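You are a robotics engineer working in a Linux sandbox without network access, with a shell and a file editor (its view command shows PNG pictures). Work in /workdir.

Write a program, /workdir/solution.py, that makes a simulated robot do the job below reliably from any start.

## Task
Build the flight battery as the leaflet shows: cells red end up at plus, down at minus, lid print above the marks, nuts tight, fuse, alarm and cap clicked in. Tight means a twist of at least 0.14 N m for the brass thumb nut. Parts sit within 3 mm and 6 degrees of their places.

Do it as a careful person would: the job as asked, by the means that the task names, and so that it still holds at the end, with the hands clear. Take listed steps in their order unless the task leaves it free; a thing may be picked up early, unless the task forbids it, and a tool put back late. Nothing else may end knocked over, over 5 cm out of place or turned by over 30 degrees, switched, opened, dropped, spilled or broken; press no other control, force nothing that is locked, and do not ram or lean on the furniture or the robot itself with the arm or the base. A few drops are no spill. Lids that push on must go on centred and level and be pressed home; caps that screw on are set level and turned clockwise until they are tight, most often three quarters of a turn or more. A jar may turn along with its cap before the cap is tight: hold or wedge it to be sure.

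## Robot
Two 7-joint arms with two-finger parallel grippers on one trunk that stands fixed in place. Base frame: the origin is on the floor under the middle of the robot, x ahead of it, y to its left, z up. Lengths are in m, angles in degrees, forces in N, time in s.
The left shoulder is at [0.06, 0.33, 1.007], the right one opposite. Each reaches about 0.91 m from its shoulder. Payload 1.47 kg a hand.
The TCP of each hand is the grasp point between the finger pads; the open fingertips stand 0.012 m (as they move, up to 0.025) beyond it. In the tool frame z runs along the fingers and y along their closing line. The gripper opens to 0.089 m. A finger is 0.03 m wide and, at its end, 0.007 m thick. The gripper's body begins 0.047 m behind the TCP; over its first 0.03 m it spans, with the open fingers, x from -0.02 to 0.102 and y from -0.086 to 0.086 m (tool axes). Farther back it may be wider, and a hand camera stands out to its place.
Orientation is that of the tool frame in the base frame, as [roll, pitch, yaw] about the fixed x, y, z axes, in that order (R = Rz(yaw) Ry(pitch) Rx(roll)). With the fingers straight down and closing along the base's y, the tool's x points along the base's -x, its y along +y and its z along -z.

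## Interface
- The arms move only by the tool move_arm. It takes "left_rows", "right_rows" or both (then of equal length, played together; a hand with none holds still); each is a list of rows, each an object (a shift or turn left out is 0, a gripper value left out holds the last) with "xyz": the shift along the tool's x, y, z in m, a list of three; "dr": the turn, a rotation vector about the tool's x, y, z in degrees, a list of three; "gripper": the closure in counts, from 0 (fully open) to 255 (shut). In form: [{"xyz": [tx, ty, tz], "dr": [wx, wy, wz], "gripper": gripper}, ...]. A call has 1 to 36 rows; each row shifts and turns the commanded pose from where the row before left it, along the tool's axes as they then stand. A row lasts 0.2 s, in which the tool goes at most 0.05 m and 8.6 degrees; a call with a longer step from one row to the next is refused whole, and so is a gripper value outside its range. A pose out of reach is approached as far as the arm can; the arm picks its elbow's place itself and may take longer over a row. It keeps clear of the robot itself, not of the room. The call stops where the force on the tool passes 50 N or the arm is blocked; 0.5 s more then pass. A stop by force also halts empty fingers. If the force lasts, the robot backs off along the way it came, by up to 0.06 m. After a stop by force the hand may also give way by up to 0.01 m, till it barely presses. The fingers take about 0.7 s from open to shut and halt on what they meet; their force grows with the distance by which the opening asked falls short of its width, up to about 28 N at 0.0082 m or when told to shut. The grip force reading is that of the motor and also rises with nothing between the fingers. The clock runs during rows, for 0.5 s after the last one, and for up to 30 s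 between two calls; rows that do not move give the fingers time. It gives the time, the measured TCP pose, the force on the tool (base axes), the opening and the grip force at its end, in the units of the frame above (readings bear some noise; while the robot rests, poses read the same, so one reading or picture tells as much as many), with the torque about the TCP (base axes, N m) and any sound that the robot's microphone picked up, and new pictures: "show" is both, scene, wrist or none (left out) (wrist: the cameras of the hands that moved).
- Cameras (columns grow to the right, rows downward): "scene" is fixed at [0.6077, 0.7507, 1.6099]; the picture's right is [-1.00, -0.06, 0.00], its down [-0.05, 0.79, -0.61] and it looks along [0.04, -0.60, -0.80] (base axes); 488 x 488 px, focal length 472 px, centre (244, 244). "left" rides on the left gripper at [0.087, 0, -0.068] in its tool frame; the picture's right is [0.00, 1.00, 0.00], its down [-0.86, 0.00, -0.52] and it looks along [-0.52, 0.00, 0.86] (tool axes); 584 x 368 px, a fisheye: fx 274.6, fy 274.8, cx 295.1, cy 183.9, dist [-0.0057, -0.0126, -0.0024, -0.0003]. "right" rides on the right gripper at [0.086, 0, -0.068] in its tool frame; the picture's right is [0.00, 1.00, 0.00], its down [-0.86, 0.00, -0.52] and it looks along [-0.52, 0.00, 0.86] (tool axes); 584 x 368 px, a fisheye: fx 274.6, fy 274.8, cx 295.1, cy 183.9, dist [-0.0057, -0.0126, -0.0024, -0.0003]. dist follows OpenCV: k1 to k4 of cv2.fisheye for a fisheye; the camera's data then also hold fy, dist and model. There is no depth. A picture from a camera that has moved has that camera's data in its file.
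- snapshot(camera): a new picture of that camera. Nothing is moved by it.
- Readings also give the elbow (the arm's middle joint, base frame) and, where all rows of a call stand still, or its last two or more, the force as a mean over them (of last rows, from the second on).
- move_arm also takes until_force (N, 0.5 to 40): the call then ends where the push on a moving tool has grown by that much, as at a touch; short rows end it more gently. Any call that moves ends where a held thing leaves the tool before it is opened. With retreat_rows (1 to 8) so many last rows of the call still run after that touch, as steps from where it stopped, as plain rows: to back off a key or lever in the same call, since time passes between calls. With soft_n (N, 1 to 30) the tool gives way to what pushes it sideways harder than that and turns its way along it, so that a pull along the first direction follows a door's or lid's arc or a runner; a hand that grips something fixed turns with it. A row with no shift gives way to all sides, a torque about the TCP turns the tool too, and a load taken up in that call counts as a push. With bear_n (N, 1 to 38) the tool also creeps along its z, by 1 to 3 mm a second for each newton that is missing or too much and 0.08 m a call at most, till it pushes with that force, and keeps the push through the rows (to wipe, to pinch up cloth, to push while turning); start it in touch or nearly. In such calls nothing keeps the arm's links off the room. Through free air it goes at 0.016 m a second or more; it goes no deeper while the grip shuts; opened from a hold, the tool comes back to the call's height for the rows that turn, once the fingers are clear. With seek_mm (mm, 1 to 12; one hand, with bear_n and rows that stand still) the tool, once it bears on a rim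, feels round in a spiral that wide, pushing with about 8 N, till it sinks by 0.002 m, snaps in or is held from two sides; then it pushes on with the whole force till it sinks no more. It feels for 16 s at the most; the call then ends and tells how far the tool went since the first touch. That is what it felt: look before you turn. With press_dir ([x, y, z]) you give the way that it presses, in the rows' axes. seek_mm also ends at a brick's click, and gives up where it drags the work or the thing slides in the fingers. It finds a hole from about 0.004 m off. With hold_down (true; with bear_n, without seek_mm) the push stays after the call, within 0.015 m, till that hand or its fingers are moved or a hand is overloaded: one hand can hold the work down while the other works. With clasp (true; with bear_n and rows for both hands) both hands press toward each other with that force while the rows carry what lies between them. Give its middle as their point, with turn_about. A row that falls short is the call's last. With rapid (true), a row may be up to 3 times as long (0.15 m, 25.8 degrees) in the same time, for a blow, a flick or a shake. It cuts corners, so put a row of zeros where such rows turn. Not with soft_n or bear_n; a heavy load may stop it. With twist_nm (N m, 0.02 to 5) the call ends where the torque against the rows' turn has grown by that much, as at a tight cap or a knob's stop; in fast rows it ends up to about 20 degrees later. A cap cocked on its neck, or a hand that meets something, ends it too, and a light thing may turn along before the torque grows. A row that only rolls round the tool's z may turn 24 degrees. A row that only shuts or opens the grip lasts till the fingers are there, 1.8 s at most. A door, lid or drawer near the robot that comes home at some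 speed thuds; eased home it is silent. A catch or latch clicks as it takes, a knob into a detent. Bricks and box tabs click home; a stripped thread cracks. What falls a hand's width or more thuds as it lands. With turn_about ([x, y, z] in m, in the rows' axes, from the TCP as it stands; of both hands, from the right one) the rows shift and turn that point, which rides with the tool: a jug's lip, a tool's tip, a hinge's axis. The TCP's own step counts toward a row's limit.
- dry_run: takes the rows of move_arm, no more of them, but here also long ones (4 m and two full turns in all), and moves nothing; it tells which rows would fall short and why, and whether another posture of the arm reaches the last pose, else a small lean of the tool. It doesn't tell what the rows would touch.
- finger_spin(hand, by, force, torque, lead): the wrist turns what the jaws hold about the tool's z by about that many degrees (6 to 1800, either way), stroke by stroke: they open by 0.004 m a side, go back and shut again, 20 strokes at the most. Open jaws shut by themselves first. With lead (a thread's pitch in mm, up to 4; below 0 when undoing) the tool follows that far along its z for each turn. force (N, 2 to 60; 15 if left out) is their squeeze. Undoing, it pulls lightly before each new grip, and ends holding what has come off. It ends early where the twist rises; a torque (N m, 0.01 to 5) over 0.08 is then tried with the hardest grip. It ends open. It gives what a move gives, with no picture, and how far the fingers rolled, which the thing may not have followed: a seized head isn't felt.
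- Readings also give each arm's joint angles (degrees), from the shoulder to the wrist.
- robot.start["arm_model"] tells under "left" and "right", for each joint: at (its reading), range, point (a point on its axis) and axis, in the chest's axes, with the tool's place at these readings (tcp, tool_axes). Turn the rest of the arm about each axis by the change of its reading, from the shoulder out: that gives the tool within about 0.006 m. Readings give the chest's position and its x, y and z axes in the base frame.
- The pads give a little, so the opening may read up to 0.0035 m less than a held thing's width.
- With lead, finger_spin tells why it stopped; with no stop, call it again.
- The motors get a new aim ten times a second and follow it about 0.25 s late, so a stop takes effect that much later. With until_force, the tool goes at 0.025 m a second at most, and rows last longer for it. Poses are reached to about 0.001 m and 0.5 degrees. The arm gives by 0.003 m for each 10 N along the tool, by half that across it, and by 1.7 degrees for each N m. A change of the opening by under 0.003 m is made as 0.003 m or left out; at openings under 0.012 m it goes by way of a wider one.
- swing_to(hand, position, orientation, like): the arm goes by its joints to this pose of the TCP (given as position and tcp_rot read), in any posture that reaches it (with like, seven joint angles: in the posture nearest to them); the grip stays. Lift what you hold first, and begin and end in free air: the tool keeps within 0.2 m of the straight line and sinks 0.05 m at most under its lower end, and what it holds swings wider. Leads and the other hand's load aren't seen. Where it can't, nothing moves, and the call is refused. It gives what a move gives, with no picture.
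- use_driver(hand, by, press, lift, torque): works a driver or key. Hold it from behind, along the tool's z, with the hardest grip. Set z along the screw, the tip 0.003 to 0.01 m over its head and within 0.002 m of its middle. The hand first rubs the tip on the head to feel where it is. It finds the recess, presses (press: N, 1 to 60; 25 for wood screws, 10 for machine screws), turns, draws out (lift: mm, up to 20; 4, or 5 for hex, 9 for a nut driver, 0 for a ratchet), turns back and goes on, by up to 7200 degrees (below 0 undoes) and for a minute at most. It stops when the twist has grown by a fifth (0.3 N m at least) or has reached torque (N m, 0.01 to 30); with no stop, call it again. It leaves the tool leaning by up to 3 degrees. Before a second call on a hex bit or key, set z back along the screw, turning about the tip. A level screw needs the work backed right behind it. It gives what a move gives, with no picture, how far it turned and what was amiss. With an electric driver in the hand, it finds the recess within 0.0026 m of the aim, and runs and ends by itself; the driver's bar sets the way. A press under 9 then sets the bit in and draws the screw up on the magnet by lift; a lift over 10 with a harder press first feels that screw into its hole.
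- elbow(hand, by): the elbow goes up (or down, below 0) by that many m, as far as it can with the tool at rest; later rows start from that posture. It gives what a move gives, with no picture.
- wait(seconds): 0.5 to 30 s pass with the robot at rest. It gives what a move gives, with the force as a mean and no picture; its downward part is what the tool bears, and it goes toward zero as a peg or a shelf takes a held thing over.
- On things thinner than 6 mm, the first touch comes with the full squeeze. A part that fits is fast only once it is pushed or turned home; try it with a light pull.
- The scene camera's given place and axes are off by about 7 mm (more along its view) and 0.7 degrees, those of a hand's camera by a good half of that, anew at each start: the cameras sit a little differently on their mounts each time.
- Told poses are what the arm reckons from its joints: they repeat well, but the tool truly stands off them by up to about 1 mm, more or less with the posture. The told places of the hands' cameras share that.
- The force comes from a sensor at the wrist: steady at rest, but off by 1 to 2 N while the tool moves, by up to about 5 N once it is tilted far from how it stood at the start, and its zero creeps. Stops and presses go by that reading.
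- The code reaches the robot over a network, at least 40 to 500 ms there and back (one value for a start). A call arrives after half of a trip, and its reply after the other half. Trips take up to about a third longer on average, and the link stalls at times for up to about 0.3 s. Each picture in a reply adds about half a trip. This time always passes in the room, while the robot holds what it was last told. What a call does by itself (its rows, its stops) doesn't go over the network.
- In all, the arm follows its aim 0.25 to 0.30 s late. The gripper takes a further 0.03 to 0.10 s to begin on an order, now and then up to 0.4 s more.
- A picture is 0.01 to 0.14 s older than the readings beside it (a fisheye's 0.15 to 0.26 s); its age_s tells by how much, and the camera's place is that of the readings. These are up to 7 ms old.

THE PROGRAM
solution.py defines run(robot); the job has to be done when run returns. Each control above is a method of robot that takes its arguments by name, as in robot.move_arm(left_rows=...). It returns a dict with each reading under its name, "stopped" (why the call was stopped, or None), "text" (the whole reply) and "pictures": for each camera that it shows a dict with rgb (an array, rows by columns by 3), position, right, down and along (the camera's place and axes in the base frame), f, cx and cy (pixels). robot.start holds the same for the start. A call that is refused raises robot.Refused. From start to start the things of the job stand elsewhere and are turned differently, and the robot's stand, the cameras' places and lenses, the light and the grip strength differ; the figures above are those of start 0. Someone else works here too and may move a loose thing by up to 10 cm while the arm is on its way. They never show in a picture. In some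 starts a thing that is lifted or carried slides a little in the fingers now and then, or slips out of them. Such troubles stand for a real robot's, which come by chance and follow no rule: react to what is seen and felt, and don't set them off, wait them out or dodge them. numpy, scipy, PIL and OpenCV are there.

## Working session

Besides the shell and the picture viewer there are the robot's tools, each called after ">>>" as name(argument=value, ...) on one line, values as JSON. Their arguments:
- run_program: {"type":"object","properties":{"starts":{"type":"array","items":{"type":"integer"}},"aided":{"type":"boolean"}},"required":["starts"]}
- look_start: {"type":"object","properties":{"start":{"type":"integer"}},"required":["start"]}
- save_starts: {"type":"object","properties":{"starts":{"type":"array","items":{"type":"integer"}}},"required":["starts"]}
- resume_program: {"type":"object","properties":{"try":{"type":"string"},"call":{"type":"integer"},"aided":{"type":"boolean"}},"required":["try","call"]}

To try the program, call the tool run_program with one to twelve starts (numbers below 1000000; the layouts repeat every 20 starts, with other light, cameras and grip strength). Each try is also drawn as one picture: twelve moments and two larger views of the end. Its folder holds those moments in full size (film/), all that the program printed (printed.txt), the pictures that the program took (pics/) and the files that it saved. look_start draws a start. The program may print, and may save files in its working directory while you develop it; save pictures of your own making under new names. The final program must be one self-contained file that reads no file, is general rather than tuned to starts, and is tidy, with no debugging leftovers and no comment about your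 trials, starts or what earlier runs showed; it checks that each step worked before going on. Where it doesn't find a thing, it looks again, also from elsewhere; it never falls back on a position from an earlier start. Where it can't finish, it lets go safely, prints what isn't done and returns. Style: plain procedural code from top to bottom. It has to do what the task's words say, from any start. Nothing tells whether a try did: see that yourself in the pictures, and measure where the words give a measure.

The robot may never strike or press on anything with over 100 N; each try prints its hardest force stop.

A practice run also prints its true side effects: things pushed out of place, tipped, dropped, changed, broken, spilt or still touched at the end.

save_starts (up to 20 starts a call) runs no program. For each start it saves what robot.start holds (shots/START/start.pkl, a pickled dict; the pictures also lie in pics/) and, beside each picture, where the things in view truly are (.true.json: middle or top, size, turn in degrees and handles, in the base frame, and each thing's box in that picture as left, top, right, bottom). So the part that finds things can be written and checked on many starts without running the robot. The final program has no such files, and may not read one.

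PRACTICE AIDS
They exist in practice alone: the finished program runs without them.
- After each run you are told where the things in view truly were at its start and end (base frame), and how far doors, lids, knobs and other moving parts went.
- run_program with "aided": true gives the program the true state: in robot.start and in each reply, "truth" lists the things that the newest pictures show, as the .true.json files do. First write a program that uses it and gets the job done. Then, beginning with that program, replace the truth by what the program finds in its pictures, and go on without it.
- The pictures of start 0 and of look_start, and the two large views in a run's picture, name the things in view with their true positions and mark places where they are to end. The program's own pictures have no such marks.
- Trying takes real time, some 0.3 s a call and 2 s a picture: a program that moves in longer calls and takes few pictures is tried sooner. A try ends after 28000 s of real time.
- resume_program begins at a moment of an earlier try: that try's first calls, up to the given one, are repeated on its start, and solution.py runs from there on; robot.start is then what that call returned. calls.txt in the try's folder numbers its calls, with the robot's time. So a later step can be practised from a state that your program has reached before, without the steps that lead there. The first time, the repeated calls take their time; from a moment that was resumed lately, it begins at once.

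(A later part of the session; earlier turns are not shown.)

```bash
cd /workdir/dev; cat src/a_geometry.py src/b_shapes.py
```

```text
"""Builds the flight battery: finds each part with the hand cameras, then fits it."""
from functools import lru_cache
from itertools import product

import cv2
import numpy as np
from scipy import ndimage
from scipy.spatial.transform import Rotation

MM = 0.001
DEGREE = np.pi / 180
TABLE = 0.740
X, Y, Z = np.eye(3)
HANDS = ("left", "right")
OTHER = {"left": "right", "right": "left"}

readings = {}  # the robot's latest readings
aims = {}      # each hand's commanded pose, where it is known better than from the readings
holding = {}   # for a hand that holds something: the thing, its pose in the tool frame and the grip
mounts = {}    # each camera's offset from its told place
whites = {}    # how each camera sees the table's grey
things = []    # all that has been found; a part of the pack has its seat under "fitted"
sounds = []    # what has been heard since a part was last taken
shunned = []   # the plans that have been tried in vain on the present part


class Setback(Exception):
    """A step that has not worked."""


def require(outcome, trouble):
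    if not outcome:
        raise Setback(trouble)
    return outcome


# ---------------------------------------------------------------- poses

def unit(v):
    return v / (np.linalg.norm(v, axis=-1, keepdims=True) + 1e-12)


def turn(axis, degrees):
    return cv2.Rodrigues(unit(np.array(axis, float)) * degrees * DEGREE)[0]


def turn_vector(rotation):
    return Rotation.from_matrix(rotation).as_rotvec()


def angle_between(a, b):
    return np.degrees(np.arccos(np.clip(np.dot(unit(a), unit(b)), -1, 1)))


def turn_onto(a, b):
    """The shortest turn that takes direction a onto direction b."""
    axis = np.cross(a, b)
    return turn(axis if np.linalg.norm(axis) > 1e-9 else np.cross(a, X + 0.01 * Y), angle_between(a, b))


def frame(position=(0, 0, 0), rotation=np.eye(3)):
    pose = np.eye(4)
    pose[:3, :3], pose[:3, 3] = rotation, position
    return pose


def inverse(pose):
    return frame(-pose[:3, :3].T @ pose[:3, 3], pose[:3, :3].T)


def carry(pose, points):
    return points @ pose[:3, :3].T + pose[:3, 3]


def shifted(pose, shift):
    return frame(pose[:3, 3] + shift, pose[:3, :3])


def twisted(twists):
    """Poses from twists: a shift and a rotation vector each."""
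    flat = np.reshape(twists, (-1, 6))
    poses = np.tile(np.eye(4), (len(flat), 1, 1))
    poses[:, :3, :3], poses[:, :3, 3] = Rotation.from_rotvec(flat[:, 3:]).as_matrix(), flat[:, :3]
    return poses.reshape(np.shape(twists)[:-1] + (4, 4))


def twist_between(start, end):
    """The twist, in the start's own axes, that leads to the end."""
    step = inverse(start) @ end
    return np.r_[step[:3, 3], turn_vector(step[:3, :3])]


def spread(mm, degrees):
    return np.r_[np.broadcast_to(mm, 3) * MM, np.broadcast_to(degrees, 3) * DEGREE]


# ---------------------------------------------------------------- bodies made of blocks

def box(colour, x, y, z):
    """A block given by its ranges in mm; one number stands for a range about zero."""
    spans = np.array([(-s, s) if np.isscalar(s) else sorted(s) for s in (x, y, z)], float) * MM
    return {"colour": colour, "round": False, "mid": spans.mean(1), "half": np.ptp(spans, axis=1) / 2}


def slab(colour, middle, half, z):
    """A block given by its middle and half sizes in plan."""
    return box(colour, *[(m - h, m + h) for m, h in zip(middle, half)], z)


def rod(colour, x, radius, z):
    """An upright cylinder on the x axis."""
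    return {**slab(colour, (x, 0), (radius, radius), z), "round": True}


def mirrored(axis, *blocks):
    return [{**block, "mid": block["mid"] * flip} for block in blocks for flip in (1, 1 - 2 * axis)]


def distance_to(block, points):
    """Signed distance from points to a block's surface."""
    a, b, c = (np.abs(points[..., k] - block["mid"][k]) - block["half"][k] for k in range(3))
    if block["round"]:
        a = np.hypot(a + block["half"][0], b + block["half"][1]) - block["half"][0]
        b = np.minimum(a, 0)
    outside = np.sqrt(np.maximum(a, 0) ** 2 + np.maximum(b, 0) ** 2 + np.maximum(c, 0) ** 2)
    return outside + np.minimum(np.maximum(np.maximum(a, b), c), 0)


def block_at(blocks, points):
    """Index of the block that fills each point, or -1; a hole cuts the blocks before it."""
    found = np.full(points.shape[:-1], -1)
    for index, block in enumerate(blocks):
        found[distance_to(block, points) < 0] = -1 if block["colour"] == "hole" else index
    return found


def passage(block, eye, rays):
    """How far along the rays a block begins and ends."""
    start, half = (eye - block["mid"]).astype(np.float32), block["half"].astype(np.float32)
    middle, reach = -start[:, None] / rays, half[:, None] / np.abs(rays)
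    if not block["round"]:
        return (middle - reach).max(0), (middle + reach).min(0)
    flat = rays[0] ** 2 + rays[1] ** 2
    nearest = -(start[0] * rays[0] + start[1] * rays[1]) / flat
    miss = (start[0] * rays[1] - start[1] * rays[0]) ** 2 / flat
    chord = np.sqrt(np.maximum(half[0] ** 2 - miss, 0) / flat)
    return np.maximum(middle[2] - reach[2], nearest - chord), np.minimum(middle[2] + reach[2], nearest + chord)


def cast(blocks, eye, rays):
    """The distance to the first surface that each unit ray meets, and that block's index or -1."""
    rays = np.ascontiguousarray(np.where(np.abs(rays) < 1e-7, 1e-7, rays).T, np.float32)
    passages = [passage(block, eye, rays) for block in blocks]
    holes = [(k, *passages[k]) for k, block in enumerate(blocks) if block["colour"] == "hole"]
    depth, found = np.full(rays.shape[1], np.inf, np.float32), np.full(rays.shape[1], -1)
    for index, (block, (enter, leave)) in enumerate(zip(blocks, passages)):
        if block["colour"] != "hole":
            for _, begin, end in 2 * [hole for hole in holes if hole[0] > index]:
                enter = np.where((begin - 0.01 * MM < enter) & (enter < end), end, enter)
            hit = (enter > 0) & (enter < leave - 0.01 * MM) & (enter < depth + 0.01 * MM)
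            depth[hit], found[hit] = enter[hit], index
    return depth, found


def steps_across(half, spacing):
    count = max(1, round(2 * half / spacing))
    return (np.arange(count) + 0.5) / count * 2 - 1


def outwards(radius, spacing):
    angles = np.pi * steps_across(max(np.pi * radius, 4 * spacing), spacing)
    return np.c_[np.cos(angles), np.sin(angles), 0 * angles]


def rim_samples(block, spacing):
    """Rows of (place in block units, normal of one face, normal of the other) along a block's edges."""
    if block["round"]:
        return [(out + end, out, end) for out in outwards(block["half"][0], spacing) for end in (Z, -Z)]
    return [(t * along + a + b, a, b)
            for k, (along, one, other) in enumerate(((X, Y, Z), (Y, Z, X), (Z, X, Y)))
            for t in steps_across(block["half"][k], spacing) for a in (one, -one) for b in (other, -other)]


def edge_samples(blocks, spacing):
    """Points and tangents of the outer edges and colour borders of a body."""
    colours = np.array([block["colour"] for block in blocks] + ["hole"])
    points, tangents = [], []
    for index, block in enumerate(blocks):
        place, one, other = np.array(rim_samples(block, spacing)).transpose(1, 0, 2)
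        at = block["mid"] + place * block["half"]
        around = np.array([block_at(blocks, at + 0.2 * MM * (a * one + b * other))
                           for a in (-1, 1) for b in (-1, 1)])
        filled = (around >= 0).sum(0)
        mixed = ((around >= 0) & (colours[around] != block["colour"])).any(0)
        if block["colour"] == "hole":
            keep = filled == 1
        else:
            keep = (around[0] == index) & ((filled == 1) | (mixed & (filled < 4)))
        points.append(at[keep])
        tangents.append(np.cross(one, other)[keep])
    return np.concatenate(points), np.concatenate(tangents)


def outline_samples(shape, eye):
    """The edge samples of a body, with the flanks of its cylinders as the eye sees them."""
    points, tangents = ([part] for part in shape["edges"])
    for block in shape["blocks"]:
        towards = (eye - block["mid"]) * [1, 1, 0]
        cosine = block["half"][0] / (np.linalg.norm(towards) + 1e-9)
        if block["round"] and block["colour"] != "hole" and cosine < 1 and block["half"][2] > MM:
            heights = steps_across(block["half"][2], shape["spacing"])[:, None] * block["half"][2] * Z
            for side in (-1, 1):
                out = cosine * unit(towards) + side * np.sqrt(1 - cosine ** 2) * np.cross(Z, unit(towards))
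                points.append(block["mid"] + out * block["half"][0] + heights)
                tangents.append(np.tile(Z, (len(heights), 1)))
    return np.concatenate(points), np.concatenate(tangents)


def face_samples(block, spacing):
    """Rows of (place in block units, normal scaled by the area it stands for) on a block's faces."""
    half, rows = block["half"], []
    if block["round"]:
        around, heights = outwards(half[0], spacing), steps_across(half[2], spacing)
        area = 4 * np.pi * half[0] * half[2] / len(around) / len(heights)
        rows += [(out + t * Z, out * area) for out in around for t in heights]
    for i, j, k in [(0, 1, 2)] if block["round"] else [(0, 1, 2), (1, 2, 0), (2, 0, 1)]:
        cells = list(product(steps_across(half[i], spacing), steps_across(half[j], spacing)))
        area, axes = 4 * half[i] * half[j] / len(cells), np.eye(3)
        rows += [(a * axes[i] + b * axes[j] + side * axes[k], side * axes[k] * area)
                 for a, b in cells for side in (-1, 1) if not block["round"] or np.hypot(a, b) < 1]
    return rows


def surface_samples(blocks, spacing):
    """Points, area-scaled normals and colours of a body's outer faces, sorted by colour."""
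    points, normals, colours = [], [], []
    for index, block in sorted(enumerate(blocks), key=lambda item: item[1]["colour"]):
        place, normal = np.array(face_samples(block, spacing)).transpose(1, 0, 2)
        at = block["mid"] + place * block["half"]
        under, over = (block_at(blocks, at + side * 0.1 * MM * unit(normal)) for side in (-1, 1))
        keep = (over < 0) & (under == index)
        points += list(at[keep])
        normals += list(normal[keep])
        colours += [block["colour"]] * keep.sum()
    return np.array(points), np.array(normals), np.array(colours)


# ---------------------------------------------------------------- the parts
# Sizes are in mm. Each part's x runs along the pack, y across it and z up, as it is fitted.
# The base's marks face -y and begin with plus at -x.

WELLS = [-62.5 + 25 * k for k in range(6)]
WINDOWS = (-50, 0, 50)
STUD = 89
SOCKETS = {"fuse": -41.1, "alarm": 0, "cap": 39}
BLOCKS = {
    "base": [box("orange", 99, 21, (0, 18)), *mirrored(X, box("orange", (75, 99), 21, (18, 55))),
             *[rod("hole", x, 10.9, (6, 18)) for x in WELLS], *mirrored(Y, box("hole", 80, (14.4, 18), (7, 55))),
             *mirrored(X, rod("steel", STUD, 2, (55, 106)), rod("steel", STUD, 2.4, (106, 119.5)))],
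    "studs": mirrored(X, rod("steel", STUD, 2.4, (106, 119.5))),
    "cell": [rod("blue", 0, 10.5, (0, 61)), rod("red", 0, 10.5, (61, 69.5)),
             rod("steel", 0, 4.5, (69, 70)), rod("steel", 0, 9, (0, 0.5))],
    "grid": [box("slate", 77, 14, (0, 10)), *mirrored(X, box("slate", (77, 99), 14, (0, 25))),
             *[slab("hole", (x, 0), (21.5, 7.5), (0, 10)) for x in WINDOWS],
             *mirrored(X, rod("hole", STUD, 2.7, (0, 25)))],
    "link": [box("orange", 21, 7, (0, 1.2)), box("red", 9, 2.8, (1.2, 16))],
    "panel": [box("lime", 79, 1.5, (0, 89))],
    "lid": [box("orange", 99, 21, (0, 12)), *mirrored(X, rod("hole", STUD, 2.7, (0, 12))),
            *[slab(colour, (SOCKETS[plug], 0), half, (12, 20)) for plug, outer, rim, slot in
              (("fuse", "black", (15.7, 4), (13, 1)), ("alarm", "white", (12, 5.9), (8.8, 2.4)),
               ("cap", "yellow", (10, 6), (7.3, 3))) for colour, half in ((outer, rim), ("hole", slot))]],
    "nut": [rod("brass", 0, 10, (4.5, 15)), rod("brass", 0, 6.3, (0, 4.5)), rod("hole", 0, 2.6, (0, 15))],
    "fuse": [box("green", 14.5, 4, (0, 20)), *mirrored(X, box("steel", (4.4, 12.5), 0.5, (-7.2, 0)))],
    "alarm": [box("black", 11.8, 6.8, (0, 19.6)), box("white", 8.6, 2, (-6.2, 0)),
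              *mirrored(X, rod("white", 5.8, 4.3, (19.6, 21.4)))],
    "cap": [box("yellow", 9.3, 5, (0, 16)), box("yellow", 6.8, 2.4, (-7, 0))],
    "tray": [box("wood", 125, 145, (0, 8)),
             *[slab(colour, (x, -68), (a - wall, b - wall), (8, 16))
               for x, a, b in ((75, 17.6, 5.4), (0, 11.6, 7.6), (-75, 13.3, 7))
               for colour, wall in (("wood", 0), ("hole", 4.1))]],
    "rack": [box("wood", 110, 145, (0, 8)),
             *[slab(colour, middle, (half, half), (8, 18)) for middle in product((-60, 0, 60), (-110, -45))
               for colour, half in (("wood", 15.6), ("hole", 11.9))],
             *[slab(colour, (0, y), half, (8, 20)) for y in (46.5, 118)
               for colour, half in (("wood", (86, 7.4)), ("hole", (80.5, 2.2)))]],
}
BOARDS = ("tray", "rack")
KEY_COLOURS = {"link": "red"}  # what shows a part from afar, where that isn't its first block


def tip_at(width):
    """How far the fingertips stand beyond the TCP at an opening."""
    return np.sqrt(0.055 ** 2 - (width / 2 - 0.0089) ** 2) - 0.031


def finger_blocks(width):
    pad, tip = width / 2 / MM + 0.15, tip_at(width) / MM
    return mirrored(Y, box("black", (-15.5, 12.2), (pad, pad + 1.6), (tip - 38, tip)),
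                    box("black", 15, (pad + 1.6, pad + 6.9), (tip - 39, tip - 1.2)),
                    box("black", 7, (pad + 6.9, pad + 13.8), (tip - 39, tip - 10.3)))


def hand_blocks(width):
    """The gripper with its linkage and camera, in the tool frame."""
    pad, tip = width / 2 / MM, tip_at(width) / MM
    linkage = mirrored(Y, box("black", 17, (pad + 1, pad + 19), (tip - 50, tip - 33)),
                       box("black", 17, (pad / 2, pad + 34), (tip - 62, tip - 44)),
                       box("black", 17, (pad / 4, min(pad + 50, 87)), (-85, tip - 54)))
    return finger_blocks(width) + linkage + [
        box("black", (-24, 30), 54, (-100, -47)), box("black", 40, 54, (-165, -100)),
        box("black", (-63, -30), 30, (-122, -78)), box("black", (30, 90), 18, (-130, -90)),
        box("black", (70, 118), 24, (-102, -56))]


def body_of(blocks, spacing):
    edges = edge_samples(blocks, spacing)
    middle = (edges[0].min(0) + edges[0].max(0)) / 2
    corners = [block["mid"] + block["half"] * np.array(place) for block in blocks if block["colour"] != "hole"
               for place in ([out + end for out in outwards(1, 0.4) for end in (Z, -Z)] if block["round"]
                             else product((-1, 1), repeat=3))]
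    return {"blocks": blocks, "spacing": spacing, "edges": edges, "middle": middle,
            "corners": np.r_[corners, edges[0][::7]],
            "half": np.ptp(edges[0], axis=0) / 2, "radius": np.linalg.norm(edges[0] - middle, axis=1).max()}


@lru_cache(maxsize=None)
def hand_shape(width_mm):
    shape = body_of(hand_blocks(width_mm * MM), 12 * MM)
    return {**shape, "skin": np.r_[shape["corners"], shape["edges"][0]]}


def sphere_directions(count):
    heights = steps_across(1, 2 / count)
    angles, radii = np.arange(count) * np.pi * (3 - np.sqrt(5)), np.sqrt(1 - heights ** 2)
    return np.c_[radii * np.cos(angles), radii * np.sin(angles), heights]


SIGHTS = sphere_directions(120)


@lru_cache(maxsize=None)
def shape_of(kind):
    """A part's blocks and samples, with the area that each sample shows toward each line of sight."""
    blocks = BLOCKS[kind]
    size = np.sqrt(np.prod(np.sort(2 * blocks[0]["half"])[1:]))
    shape = body_of(blocks, np.clip(size / 30, 1 * MM, 3 * MM))
    points, normals, colours = surface_samples(blocks, min(size / 11, 12 * MM))
    areas = []
    for sight in SIGHTS:
        rays = points - shape["middle"] - sight
        free = cast(blocks, shape["middle"] + sight, unit(rays))[0] > np.linalg.norm(rays, axis=1) - MM
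        areas.append(np.maximum(normals @ sight, 0) * free)
    skin = np.r_[surface_samples(blocks, min(size / 8, 8 * MM))[0], edge_samples(blocks, 3 * MM)[0]]
    return {**shape, "points": points.astype(np.float32), "colours": colours, "skin": skin,
            "areas": np.array(areas, np.float32) / np.sum(areas, axis=1).mean()}


def new_thing(kind, pose):
    return {"kind": kind, "shape": shape_of(kind), "pose": pose}


def middle_of(thing):
    return carry(thing["pose"], thing["shape"]["middle"])


def is_small(thing):
    return thing["shape"]["radius"] < 0.06


def all_but(*left_out):
    return [thing for thing in things if not any(thing is other for other in left_out)]


def pack_parts():
    return [thing for thing in things if "fitted" in thing]


def stands_level(kind):
    return kind in (*BOARDS, "base") or kind.startswith("pack")


def over_pack(points):
    """Which points lie over the pack's outline, once it has been begun."""
    found = np.zeros(points.shape[:-1], bool)
    for base in pack_parts():
        if base["kind"] == "base":
            found |= (np.abs(carry(inverse(base["pose"]), points)[..., :2]) < (0.105, 0.028)).all(-1)
    return found
```

```bash
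cd /workdir/dev; cat src/c_vision.py
```

```text
# ---------------------------------------------------------------- pictures

# Against the table's grey: log red/green, log blue/green, their spreads, least and most brightness.
COLOURS = {
    "table": (0.0, 0.0, 0.04, 0.05, 0.76, 1.15), "wood": (0.21, -0.36, 0.04, 0.08, 0.65, 1.55),
    "orange": (0.5, -0.53, 0.09, 0.14, 0.4, 1.8), "red": (1.0, -0.1, 0.2, 0.12, 0.65, 1.7),
    "brass": (0.26, -0.88, 0.06, 0.17, 0.55, 1.3), "yellow": (0.26, -1.08, 0.05, 0.2, 1.15, 2.0),
    "lime": (0.02, -0.56, 0.05, 0.13, 0.6, 1.8), "green": (-0.6, -0.58, 0.15, 0.11, 0.5, 1.4),
    "blue": (-0.4, 0.35, 0.17, 0.11, 0.45, 1.5), "slate": (0.0, 0.02, 0.05, 0.06, 0.25, 0.68),
    "black": (0.0, -0.01, 0.06, 0.08, 0.0, 0.45), "steel": (0.0, 0.0, 0.06, 0.07, 1.12, 2.0),
    "white": (0.04, -0.06, 0.06, 0.07, 1.1, 2.2),
}
NAMES = list(COLOURS)
WORTH = 120  # edge points err alike, so a body counts for no more than this many in one picture
CROSS = cv2.getStructuringElement(cv2.MORPH_CROSS, (3, 3))


def project(view, points):
    """Pixels of points given in the camera's frame."""
    x, y, z = points[..., 0], points[..., 1], points[..., 2]
    fx, fy, cx, cy, *dist = view["lens"]
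    off = np.sqrt(x * x + y * y) + 1e-9
    angle = np.arctan2(off, z)
    square = angle * angle
    scale = angle / off * (1 + square * (dist[0] + square * (dist[1] + square * (dist[2] + square * dist[3]))))
    return np.stack([cx + fx * x * scale, cy + fy * y * scale], -1).astype(points.dtype)


def pixels_of(view, points):
    return project(view, carry(inverse(view["camera"]), points))


def in_picture(view, pixels, border=4):
    limit = np.array(view["rgb"].shape[1::-1]) - 1 - border
    return (((pixels > border) & (pixels < limit)).all(-1)
            & (np.linalg.norm(pixels - view["lens"][2:4], axis=-1) < view["lens"][0] - border))


def sample(image, pixels, how=cv2.INTER_LINEAR):
    return cv2.remap(image, np.asarray(pixels, np.float32), None, how)


@lru_cache(maxsize=None)
def coarse_rays(lens, size):
    """The rays of a picture at half its size, in the camera's frame."""
    rows, columns = np.mgrid[0.5:size[0]:2, 0.5:size[1]:2]
    x, y = (columns - lens[2]) / lens[0], (rows - lens[3]) / lens[1]
    angle = off = np.hypot(x, y) + 1e-9
    for _ in range(8):
        angle = off / np.polyval([*lens[:3:-1], 1], angle ** 2)
    return np.dstack([x / off * np.sin(angle), y / off * np.sin(angle), np.cos(angle)]).astype(np.float32)


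def hand_thing(hand):
    return {"kind": "hand", "shape": hand_shape(round(readings[hand + "_gripper_width"] / MM)), "pose": tool(hand)}


def tool(hand):
    rotation = Rotation.from_euler("xyz", readings[hand + "_tcp_rot"], degrees=True).as_matrix()
    return frame(readings[hand + "_position"], rotation)


def view_from(hand, picture):
    axes = Rotation.from_matrix(np.transpose([picture["right"], picture["down"], picture["along"]])).as_matrix()
    own = hand_thing(hand)
    own["shape"] = {**own["shape"], "blocks": own["shape"]["blocks"][:-4]}
    return {"rgb": np.asarray(picture["rgb"]), "hands": [own, hand_thing(OTHER[hand])], "hand": hand,
            "width": readings[hand + "_gripper_width"],
            "lens": tuple(map(float, (picture["f"], picture["fy"], picture["cx"], picture["cy"], *picture["dist"]))),
            "camera": frame(picture["position"], axes) @ mounts.get(hand, np.eye(4))}


def table_grey(view):
    """The colour of the bare table, from the plain pixels whose rays end on it."""
    rays = coarse_rays(view["lens"], view["rgb"].shape[:2]) @ view["camera"][:3, :3].T
    spots = view["camera"][:3, 3] + rays * (TABLE - view["camera"][2, 3]) / np.minimum(rays[..., 2:], -1e-3)
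    rgb = view["rgb"][::2, ::2].astype(np.float32)
    plain = (np.abs(spots[..., :2] - (0.7, 0)) < (0.2, 0.6)).all(-1) & (np.ptp(rgb, axis=2) < 0.25 * rgb.max(2))
    plain &= rgb[..., 1] > 0.6 * np.percentile(rgb[..., 1], 70)
    if plain.mean() > 0.08:
        whites[view["hand"]] = np.median(rgb[plain], axis=0)
    return whites.get(view["hand"], np.full(3, 110, np.float32))


def likeness(view):
    """For each colour, how like it each pixel is, from 0 to 255."""
    if "likeness" not in view:
        rgb = cv2.GaussianBlur(view["rgb"].astype(np.float32), (0, 0), 0.6) / table_grey(view)
        red, green, blue = np.log(np.moveaxis(rgb, 2, 0) + 0.1)
        light = np.log(rgb.max(2) + 0.01)
        layers = []
        for warm, cool, warm_spread, cool_spread, least, most in COLOURS.values():
            beyond = np.clip(light, float(np.log(least + 0.01)), float(np.log(most))) - light
            square = ((red - green - warm) / warm_spread) ** 2 + ((blue - green - cool) / cool_spread) ** 2
            layers.append((255 / (1 + (square + (beyond / 0.06) ** 2) / 8) ** 4).astype(np.uint8))
        view["likeness"] = np.array(layers)
    return view["likeness"]


def paint(view, thing):
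    """Adds a thing to what a picture is expected to show."""
    eye, shape = inverse(thing["pose"]) @ view["camera"], thing["shape"]
    points = carry(inverse(eye), shape["edges"][0])
    pixels = project(view, points[points[:, 2] > 0]) / 2
    if len(pixels):
        (left, top), (right, bottom) = np.maximum([pixels.min(0) - 2, pixels.max(0) + 3], 0).astype(int)
        rays, label, depth = (image[top:bottom, left:right] for image in (
            coarse_rays(view["lens"], view["rgb"].shape[:2]), view["label"], view["depth"]))
        far, found = (a.reshape(depth.shape) for a in
                      cast(shape["blocks"], eye[:3, 3], rays.reshape(-1, 3) @ eye[:3, :3].T))
        nearer = far < depth
        depth[nearer] = (far + 0.02 * (found == 0) * (thing["kind"] in BOARDS))[nearer]
        label[nearer] = np.array([NAMES.index(b["colour"]) if b["colour"] != "hole" else 0
                                  for b in shape["blocks"]])[found[nearer]]


def expect(views, known):
    """Sets what the pictures should show with only the known things there."""
    for view in views:
        inside = in_picture(view, project(view, coarse_rays(view["lens"], view["rgb"].shape[:2])))
        view["label"], view["depth"] = np.zeros(inside.shape, np.uint8), np.float32(2) * inside
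        for thing in known + view["hands"]:
            paint(view, thing)


def evidence(view, colours):
    """How much better each colour explains the pixels than the known things do, and those things' distances."""
    like = likeness(view)
    label, depth = (cv2.resize(view[name], like.shape[:0:-1], interpolation=cv2.INTER_NEAREST)
                    for name in ("label", "depth"))
    known = np.maximum(np.take_along_axis(like, label[None], 0)[0], like[0]).astype(np.float32)
    gains = []
    for colour in colours:
        own, rival = like[NAMES.index(colour)], known if colour == "wood" else np.maximum(known, like[1]) + 3
        gain = (own - rival) / (own + rival + 5)
        # Blur takes about a pixel off each coloured patch.
        gains.append(gain if colour in ("slate", "black", "wood") else cv2.dilate(gain, CROSS))
    return gains, depth


# ---------------------------------------------------------------- finding parts by their colours

def blocked(eye, points, others, slack=MM):
    """Which points the other things hide from the eye."""
    rays, far = unit(points - eye), np.linalg.norm(points - eye, axis=1)
    hidden = np.zeros(len(points), bool)
    for other in others:
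        offset, back = middle_of(other) - eye, inverse(other["pose"])
        near = np.linalg.norm(offset - rays * np.clip(rays @ offset, 0, far)[:, None], axis=1)
        near = near < other["shape"]["radius"]
        if near.any():
            depth = cast(other["shape"]["blocks"], carry(back, eye), rays[near] @ back[:3, :3].T)[0]
            hidden[near] |= depth < far[near] - slack
    return hidden


def likely_spots(kind, views, count, near, within):
    """The places over the table where a kind's colour shows unexplained in most pictures."""
    shape = shape_of(kind)
    colour = KEY_COLOURS.get(kind, shape["blocks"][0]["colour"])
    step = 4 * MM
    plan = np.moveaxis(np.mgrid[0.46:0.925:step, -0.66:0.66:step], 0, -1).astype(np.float32)
    heights = {"cell": (13, 40), "panel": (6, 52)}.get(kind, (20,) if stands_level(kind) else (5, 10, 15))
    shelves = (28, 62, 84, 102, 116) if pack_parts() else ()  # heights at which a part may lie on the pack
    points = np.stack([np.dstack([plan, np.full(plan.shape[:2], TABLE + h * MM, np.float32)]) for h in heights + shelves])
    allowed = np.linalg.norm(points[..., :2] - near[:2], axis=-1) < within
    allowed[len(heights):] &= over_pack(points[len(heights):])
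    total, seen = np.zeros((2,) + points.shape[:-1], np.float32)
    for view in views:
        (gain,), depth = evidence(view, [colour])
        for layer, spots in enumerate(carry(inverse(view["camera"]).astype(np.float32), points)):
            pixels = project(view, spots)
            visible = sample(depth, pixels, cv2.INTER_NEAREST) > np.linalg.norm(spots, axis=-1)
            total[layer] += sample(gain, pixels) * visible
            seen[layer] += visible
    blur = np.clip(0.3 * shape["radius"] / step, 1, 14) if kind != "cell" else 1.5
    strength = np.maximum(total / (seen + 0.5), 0)
    strength = ndimage.gaussian_filter(strength, (0, blur, blur)) * allowed
    peaks = np.argwhere((strength == ndimage.maximum_filter(strength, (3, 5, 5))) & (strength > 0.1 * strength.max()))
    return [points[tuple(peak)] for peak in sorted(peaks, key=lambda peak: -strength[tuple(peak)])[:count]]


def views_of(views, spot, radius):
    """The nearest few pictures that show a place."""
    usable = [view for view in views if in_picture(view, pixels_of(view, spot), -radius / 2 / MM)]
    return sorted(usable, key=lambda view: np.linalg.norm(view["camera"][:3, 3] - spot))[:4]


def scorer(shape, usable, spot):
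    """A function that gives, for poses near the spot, the picture area explained and the area shown."""
    colours, starts = np.unique(shape["colours"], return_index=True)
    layers = [evidence(view, colours) for view in usable]

    def score(poses):
        explained, shown = np.zeros((2, len(poses)))
        for view, (gains, depth) in zip(usable, layers):
            seen = (inverse(view["camera"]) @ poses).astype(np.float32)
            points = shape["points"] @ seen[:, :3, :3].transpose(0, 2, 1) + seen[:, None, :3, 3]
            middles = seen[:, :3, :3] @ shape["middle"] + seen[:, :3, 3]
            sights = (-np.einsum("nij,ni->nj", seen[:, :3, :3], middles) @ SIGHTS.T).argmax(1)
            pixels, far = project(view, points), np.sqrt(np.einsum("...i,...i", points, points))
            areas = shape["areas"][sights] * (sample(depth, pixels, cv2.INTER_NEAREST) > far - 2 * MM)
            areas *= (float(np.linalg.norm(view["camera"][:3, 3] - spot)) / far) ** 2
            for gain, first, last in zip(gains, starts, [*starts[1:], None]):
                explained += (sample(gain, pixels[:, first:last]) * areas[:, first:last]).sum(1)
            shown += areas.sum(1)
        return explained / max(len(usable), 1), shown / max(len(usable), 1)
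    return score


def height_of(shape, poses):
    """How far each pose holds a body above the table and the boards; below 0 where it sinks in."""
    points = shape["corners"] @ poses[..., :3, :3].swapaxes(-1, -2) + poses[..., None, :3, 3]
    heights = points[..., 2] - TABLE
    for board in things:
        if board["kind"] in BOARDS and board["shape"] is not shape:
            plate = distance_to(board["shape"]["blocks"][0], carry(inverse(board["pose"]), points))
            heights = np.minimum(heights, plate)
    return heights.min(-1)


def climb(shape, merit, poses, steps, free=(1, 1, 1, 1, 1, 1)):
    """Improves each pose by trial steps along and about its axes; gives the poses best first."""
    levers = np.sqrt((shape["half"] ** 2).sum() - shape["half"] ** 2)
    moves = np.diag(np.r_[1, 1, 1, 1.3 / levers])[np.array(free, bool)]
    pivot, rows = frame(shape["middle"]), np.arange(len(poses))
    merits = merit(poses)
    for step in steps:
        trials = poses[:, None] @ (pivot @ twisted(np.r_[moves, -moves] * step) @ inverse(pivot))
        found = merit(trials.reshape(-1, 4, 4)).reshape(len(poses), -1)
        ahead, behind = np.hsplit(found, 2)
        bend = np.maximum(2 * merits[:, None] - ahead - behind, 1e-6)
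        joint = poses @ pivot @ twisted(np.clip((ahead - behind) / 2 / bend, -1, 1) @ moves * step) @ inverse(pivot)
        trials = np.concatenate([trials, joint[:, None], poses[:, None]], 1)
        found = np.c_[found, merit(joint), merits]
        poses, merits = trials[rows, found.argmax(1)], found.max(1)
    return poses[np.argsort(-merits)]


def ways_up(kind):
    """Directions in a part's frame that may point up as it lies."""
    if stands_level(kind):
        return [Z]
    if kind in ("cell", "nut"):
        return [turn(Y, angle) @ Z for angle in range(0, 181, 30)]
    ups = [up for up in product((-1, 0, 1), repeat=3) if any(up) and (up[1], up[0]) >= (0, 0)]
    if kind in ("lid", "grid", "panel"):
        return [np.array(up, float) for up in (*ups, (0, -1, 0)) if np.abs(up).sum() == 1 and not up[0]]
    return unit(np.array(ups, float))


def sameness(kind, one, other):
    """How far apart two poses of a part are, in m, where turns that leave it as it looks don't count."""
    shape = shape_of(kind)
    axes = [Z] if kind in ("cell", "nut") else [X, Y] if kind == "panel" else [X, Z]
    cosines = [(one[:3, :3] @ axis) @ (other[:3, :3] @ axis) for axis in axes]
    cosines = [c if axis is Z or stands_level(kind) or kind == "lid" else abs(c) for c, axis in zip(cosines, axes)]
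    apart = np.linalg.norm(carry(one, shape["middle"]) - carry(other, shape["middle"]))
    return apart + np.arccos(np.clip(min(cosines), -1, 1)) * shape["radius"]


def distinct(kind, poses, count):
    kept = []
    for pose in poses:
        if len(kept) < count and all(sameness(kind, pose, other) > 5 * MM for other in kept):
            kept.append(pose)
    return np.array(kept)


def flipped(shape, pose, axis, degrees):
    return pose @ frame(shape["middle"], turn(axis, degrees)) @ frame(-shape["middle"])


def settled(shape, pose):
    """The pose turned onto its nearest face and let down onto what is under it."""
    down = np.eye(3)[np.abs(pose[2, :3]).argmax()]
    middle = frame(carry(pose, shape["middle"]))
    pose = middle @ frame(rotation=turn_onto(pose[:3, :3] @ down * np.sign(pose[2, :3] @ down), Z)) @ inverse(middle) @ pose
    return shifted(pose, -height_of(shape, shifted(pose, 0.01 * Z)) * Z + 0.01 * Z)


def thing_near(kind, views, spot, guesses=()):
    """The resting thing near the spot that explains the pictures' colours and edges best."""
    shape = shape_of(kind)
    views = views_of(views, spot, shape["radius"])
    score = scorer(shape, views, spot)
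    planar, long = stands_level(kind), shape["radius"] > 0.06
    free = (1, 1, 0, 0, 0, 1) if planar else (1, 1, 1, 1, 1, kind not in ("cell", "nut"))

    def merit(poses):
        height = 0 if planar else height_of(shape, poses) / MM
        return score(poses)[0] - 0.03 * np.maximum(-height - 1, 0) - 0.025 * np.clip(height - 1.5, 0, 8)

    seeds = []
    for up in ways_up(kind):
        poses = np.array([frame(spot, turn(Z, yaw) @ turn_onto(up, Z)) for yaw in range(0, 360, 12)])
        poses = poses @ frame(-shape["middle"])
        sink = carry(poses[0], shape["edges"][0])[:, 2].min() - TABLE - (0 if planar else 4 * MM)
        poses[:, 2, 3] -= min(sink, 0) if over_pack(spot) else sink
        merits = merit(poses)
        peaks = np.flatnonzero((merits >= np.roll(merits, 1)) & (merits >= np.roll(merits, -1)))
        seeds += list(poses[peaks[np.argsort(-merits[peaks])[:4 if planar else 2]]])
    step = np.clip(0.15 * shape["radius"], 2.5 * MM, 12 * MM)
    poses = distinct(kind, climb(shape, merit, np.array(seeds), step * np.array([1, 1, 0.7]), free), 7)
    poses = climb(shape, merit, poses, np.geomspace(0.7 * step, 1.2 * MM, 6), free)
    if long:
        variants = [poses[0] @ frame(X * shift * MM) for shift in (-50, -25, 25, 50)]
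    else:
        variants = [flipped(shape, poses[0], *way) for way in ((Z, 180), (X, 180), (Y, 90), (Y, -90))]
    poses = climb(shape, merit, np.r_[poses, variants], np.array([3, 2, 1.5, 1, 0.7, 0.5]) * MM, free)
    poses = distinct(kind, poses, 3 if planar else 6)
    doubt = spread((8, 8, 0.3), (0.2, 0.2, 4)) if planar else spread(3, 8)
    reaches = (12, 9, 6, 4, 3, 2) if long else (4, 3, 2, 1.5)

    def sharpened(pose):
        thing = new_thing(kind, pose)
        (good, count), = measure([[thing]], views, [doubt], reaches=reaches)
        (explained,), (shown,) = score(thing["pose"][None])
        upright = thing["pose"][2, 2] > 0.96
        return {**thing, "match": explained / (shown + 0.05), "fit": good / (count + 10), "edges": count,
                "merit": merit(thing["pose"][None])[0] + 0.1 * upright}

    merits = merit(poses)
    guesses = [*guesses, settled(shape, poses[0])] if long and not planar else guesses
    found = [sharpened(pose) for pose in [*poses[merits >= merits[0] - 0.25], *guesses]]
    if kind in (*BOARDS, "lid"):
        found += [sharpened(flipped(shape, thing["pose"], Z, 180)) for thing in found[:2]]
    most = max(thing["edges"] for thing in found) + 10
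    for thing in found:
        thing["merit"] += (2 * thing["fit"] - 0.8) * thing["edges"] / most
    return max(found, key=lambda thing: thing["merit"])


def search(kind, views, near, within, tries=3):
    """The best unexplained thing of a kind that the pictures show within a distance of a place, or None."""
    found = []
    for spot in likely_spots(kind, views, tries, near, within):
        thing = thing_near(kind, views, spot)
        if thing["match"] > 0.55 and thing["fit"] > 0.7:
            return thing
        if thing["match"] > 0.2 and thing["fit"] > 0.25:
            found.append(thing)
    return max(found, key=lambda thing: thing["merit"], default=None)


# ---------------------------------------------------------------- measuring by edges

def edge_lines(view, camera, points, tangents):
    """For edge points in the base frame: their pixels, the picture's directions across them, and how many
    pixels they go that way as they move along each axis."""
    back = inverse(camera)
    pixels = project(view, carry(back, points))
    slopes = np.stack([project(view, carry(back, points + 1e-5 * axis)) - pixels for axis in (X, Y, Z)], -1) / 1e-5
    across = unit(np.einsum("nij,nj->ni", slopes, tangents))[:, ::-1] * (-1, 1)
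    return pixels, across, np.einsum("ni,nij->nj", across, slopes)


def rises(view, pixels, across, steps):
    """How the colour changes at steps across each edge point."""
    line = pixels[:, None] + across[:, None] * np.r_[steps[0] - 0.5, steps, steps[-1] + 0.5][:, None]
    corner = np.clip(line.min((0, 1)) - 5, 0, np.array(view["rgb"].shape[1::-1]) - 8).astype(int)
    right, bottom = np.maximum(line.max((0, 1)) + 6, corner + 8).astype(int)
    image = cv2.GaussianBlur(view["rgb"][corner[1]:bottom, corner[0]:right].astype(np.float32), (0, 0), 0.6)
    along = across[:, None, ::-1] * (1, -1)
    profile = sum(sample(image, line - corner + side * along, cv2.INTER_CUBIC) for side in (-0.7, 0.7)) / 2
    return profile[:, 2:] - profile[:, :-2]


def likely_offsets(view, thing, eye, points, lines, reach, ways):
    """The edge points' offsets under the one shift of a thing that puts its colours on the right sides of them.
    The ways are the three directions of that shift, each as long as it is free."""
    pixels, across, slopes = lines
    steps, back, blocks = np.arange(-reach - 4, reach + 4.1, 0.5), inverse(thing["pose"]), thing["shape"]["blocks"]
    names = np.array([-1 if block["colour"] in ("hole", "steel") else NAMES.index(block["colour"]) for block in blocks] + [-1])
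    sides = [names[cast(blocks, carry(back, eye), unit(points + side * unit(slopes) - eye) @ back[:3, :3].T)[1]]
             for side in (-0.6 * MM, 0.6 * MM)]
    votes = 0.06 * np.sqrt(np.minimum(np.linalg.norm(rises(view, pixels, across, steps), axis=2), 60))
    for sign, colours in zip((-1, 1), sides):
        for colour in set(colours[(sides[0] != sides[1]) & (colours >= 0)]):
            rows = (colours == colour) & (sides[0] != sides[1])
            like = sample(likeness(view)[colour], pixels[rows, None] + across[rows, None] * steps[:, None])
            like = np.minimum(like / 80, 1)
            votes[rows] += sign * ndimage.correlate1d(like, np.sign(np.arange(-8, 9)) / 8, mode="nearest")
    shifts = np.mgrid[-7:8, -7:8, -7:8].reshape(3, -1) / 7
    shifts = shifts[:, np.linalg.norm(shifts, axis=0) <= 1]
    offsets = np.clip(slopes @ ways @ shifts * reach / np.median(np.linalg.norm(slopes, axis=1)), -reach - 4, reach + 4)
    met = np.take_along_axis(votes, np.round(2 * (offsets - steps[0])).astype(int), 1).mean(0)
    return offsets[:, (met - 0.04 * (shifts ** 2).sum(0)).argmax()]


def edge_offsets(view, lines, reach, likely=0, outward=None):
    """How many pixels across each edge point the picture's edge lies, and the weight of that. With outward,
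    only steps from dark to light that way count."""
    pixels, across, slopes = lines
    pixels, steps = pixels + across * np.reshape(likely, (-1, 1)), np.arange(-reach - 0.5, reach + 0.6, 0.5)
    rise = rises(view, pixels, across, steps)
    if outward is None:
        rise = np.linalg.norm(rise, axis=2)
    else:
        rise = np.maximum(rise.sum(2) * np.sign((slopes * outward).sum(1))[:, None], 0)
    before, at, after, steps = rise[:, :-2], rise[:, 1:-1], rise[:, 2:], steps[1:-1]
    merit = np.sqrt(at) * (at >= before) * (at >= after) * np.exp(-(steps / reach) ** 2)
    peak = np.arange(len(pixels)), merit.argmax(1)
    offsets = steps[peak[1]] + ((before - after) / 4 / np.minimum(before - 2 * at + after, -1e-6))[peak]
    weights = np.clip((at[peak] - 3) / 15, 0, 1) * (merit[peak] > 0) * in_picture(view, pixels, reach + 3)
    return likely + offsets, weights / (1 + (4 * offsets / reach) ** 2) * (2 / reach) ** 2


def twist_terms(pose, points, slopes):
    """The slopes with a twist of the pose that carries the points."""
    local = slopes @ pose[:3, :3]
    return np.c_[local, np.cross(carry(inverse(pose), points), local)]


def visible_edges(thing, eye, others):
    points, tangents = outline_samples(thing["shape"], carry(inverse(thing["pose"]), eye))
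    points, tangents = carry(thing["pose"], points), tangents @ thing["pose"][:3, :3].T
    keep = ~blocked(eye, points, [thing]) & (np.abs((unit(points - eye) * tangents).sum(1)) < 0.95)
    points, tangents = points[keep], tangents[keep]
    aside = unit(np.cross(tangents, points - eye)) * 0.8 * MM
    keep = ~blocked(eye, np.r_[points + aside, points - aside], others, 3 * MM).reshape(2, -1).any(0)
    return points[keep], tangents[keep]


def measure(groups, views, doubts, view_doubts=None, reaches=(4, 3, 2, 2, 1.5), axes=None):
    """Fits rigid groups of things to the pictures' edges, each camera being free to shift a little. A doubt is a
    group's spread along and about the given axes, else the base's. The first thing of a group counts most;
    for each of those it gives how many edge points fit, and of how many."""
    origins = [frame(middle_of(group[0]), rotation) for group, rotation in zip(groups, axes or [np.eye(3)] * len(groups))]
    members = [(i, thing, inverse(origins[i]) @ thing["pose"]) for i, group in enumerate(groups) for thing in group]
    origins += [view["camera"] for view in views]
    stiffness = np.concatenate([*doubts, *(view_doubts or [spread(0.4, 0.1)] * len(views))]) ** -2.0
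    twists = np.zeros((len(origins), 6))
    for reach in reaches:
        poses = origins @ twisted(twists)
        matrix, pull = np.diag(stiffness), -stiffness * twists.ravel()
        fits = np.zeros((len(groups), 2))
        for (i, thing, _), (j, view) in product(members, enumerate(views, len(groups))):
            first, eye = thing is groups[i][0], poses[j][:3, 3]
            if reach > 4 and not first:
                continue
            points, tangents = visible_edges(thing, eye, all_but(thing) + view["hands"])
            inside = in_picture(view, project(view, carry(inverse(poses[j]), points)), 6)
            points, tangents = points[inside], tangents[inside]
            if len(points):
                lines = edge_lines(view, poses[j], points, tangents)
                ways = origins[i][:3, :3] * doubts[i][:3] / doubts[i][:3].max()
                likely = likely_offsets(view, thing, eye, points, lines, reach, ways) if reach > 4 else 0
                offsets, weights = edge_offsets(view, lines, min(reach, 4), likely)
                fits[i] += np.multiply(first, (((weights > 0.05) & (np.abs(offsets) < 0.8)).sum(), len(points)))
                weights = weights * WORTH / (WORTH + len(points)) * (1 if first else 0.3)
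                terms = np.c_[twist_terms(poses[i], points, lines[2]), -twist_terms(poses[j], points, lines[2])]
                columns = np.r_[6 * i:6 * i + 6, 6 * j:6 * j + 6]
                matrix[np.ix_(columns, columns)] += terms.T @ (terms * weights[:, None])
                pull[columns] += terms.T @ (weights * offsets)
        twists += np.linalg.solve(matrix, pull).reshape(-1, 6)
        for i, thing, offset in members:
            thing["pose"] = origins[i] @ twisted(twists[i]) @ offset
    for view, twist in zip(views, twists[len(groups):]):
        view["refined"] = view["camera"] @ twisted(twist)
    return fits


def calibrate(hand, views):
    """Finds how a camera sits on its mount from the outline of its own fingers at several openings."""
    stiffness, twist = spread(3.5, 0.25) ** -2.0, np.zeros(6)
    for reach in (28, 20, 14, 10, 6, 4, 3, 2, 2, 1.5, 1.5):
        matrix, pull, fits = np.diag(stiffness), -stiffness * twist, []
        for view in views:
            blocks, pose, camera = finger_blocks(view["width"]), view["hands"][0]["pose"], view["camera"] @ twisted(twist)
            points, tangents = edge_samples(blocks, MM)
            eye = carry(inverse(pose), camera[:3, 3])
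            aside = unit(np.cross(tangents, points - eye)) * 0.5 * MM
            one, other = (cast(blocks, eye, unit(points + side * aside - eye))[1] >= 0 for side in (-1, 1))
            keep = (one != other) & (points[:, 2] > tip_at(view["width"]) - 24 * MM)
            outward = (aside * np.where(one, 1, -1)[:, None])[keep] @ pose[:3, :3].T
            points, tangents = carry(pose, points[keep]), tangents[keep] @ pose[:3, :3].T
            lines = edge_lines(view, camera, points, tangents)
            offsets, weights = edge_offsets(view, lines, reach, outward=outward)
            terms = -twist_terms(camera, points, lines[2])
            matrix += terms.T @ (terms * weights[:, None])
            pull += terms.T @ (weights * offsets)
            fits += list((weights > 0.05) & (np.abs(offsets) < 0.8))
        twist += np.linalg.solve(matrix, pull)
    if np.mean(fits) > 0.6:
        mounts[hand] = twisted(twist)
    return hand in mounts
```

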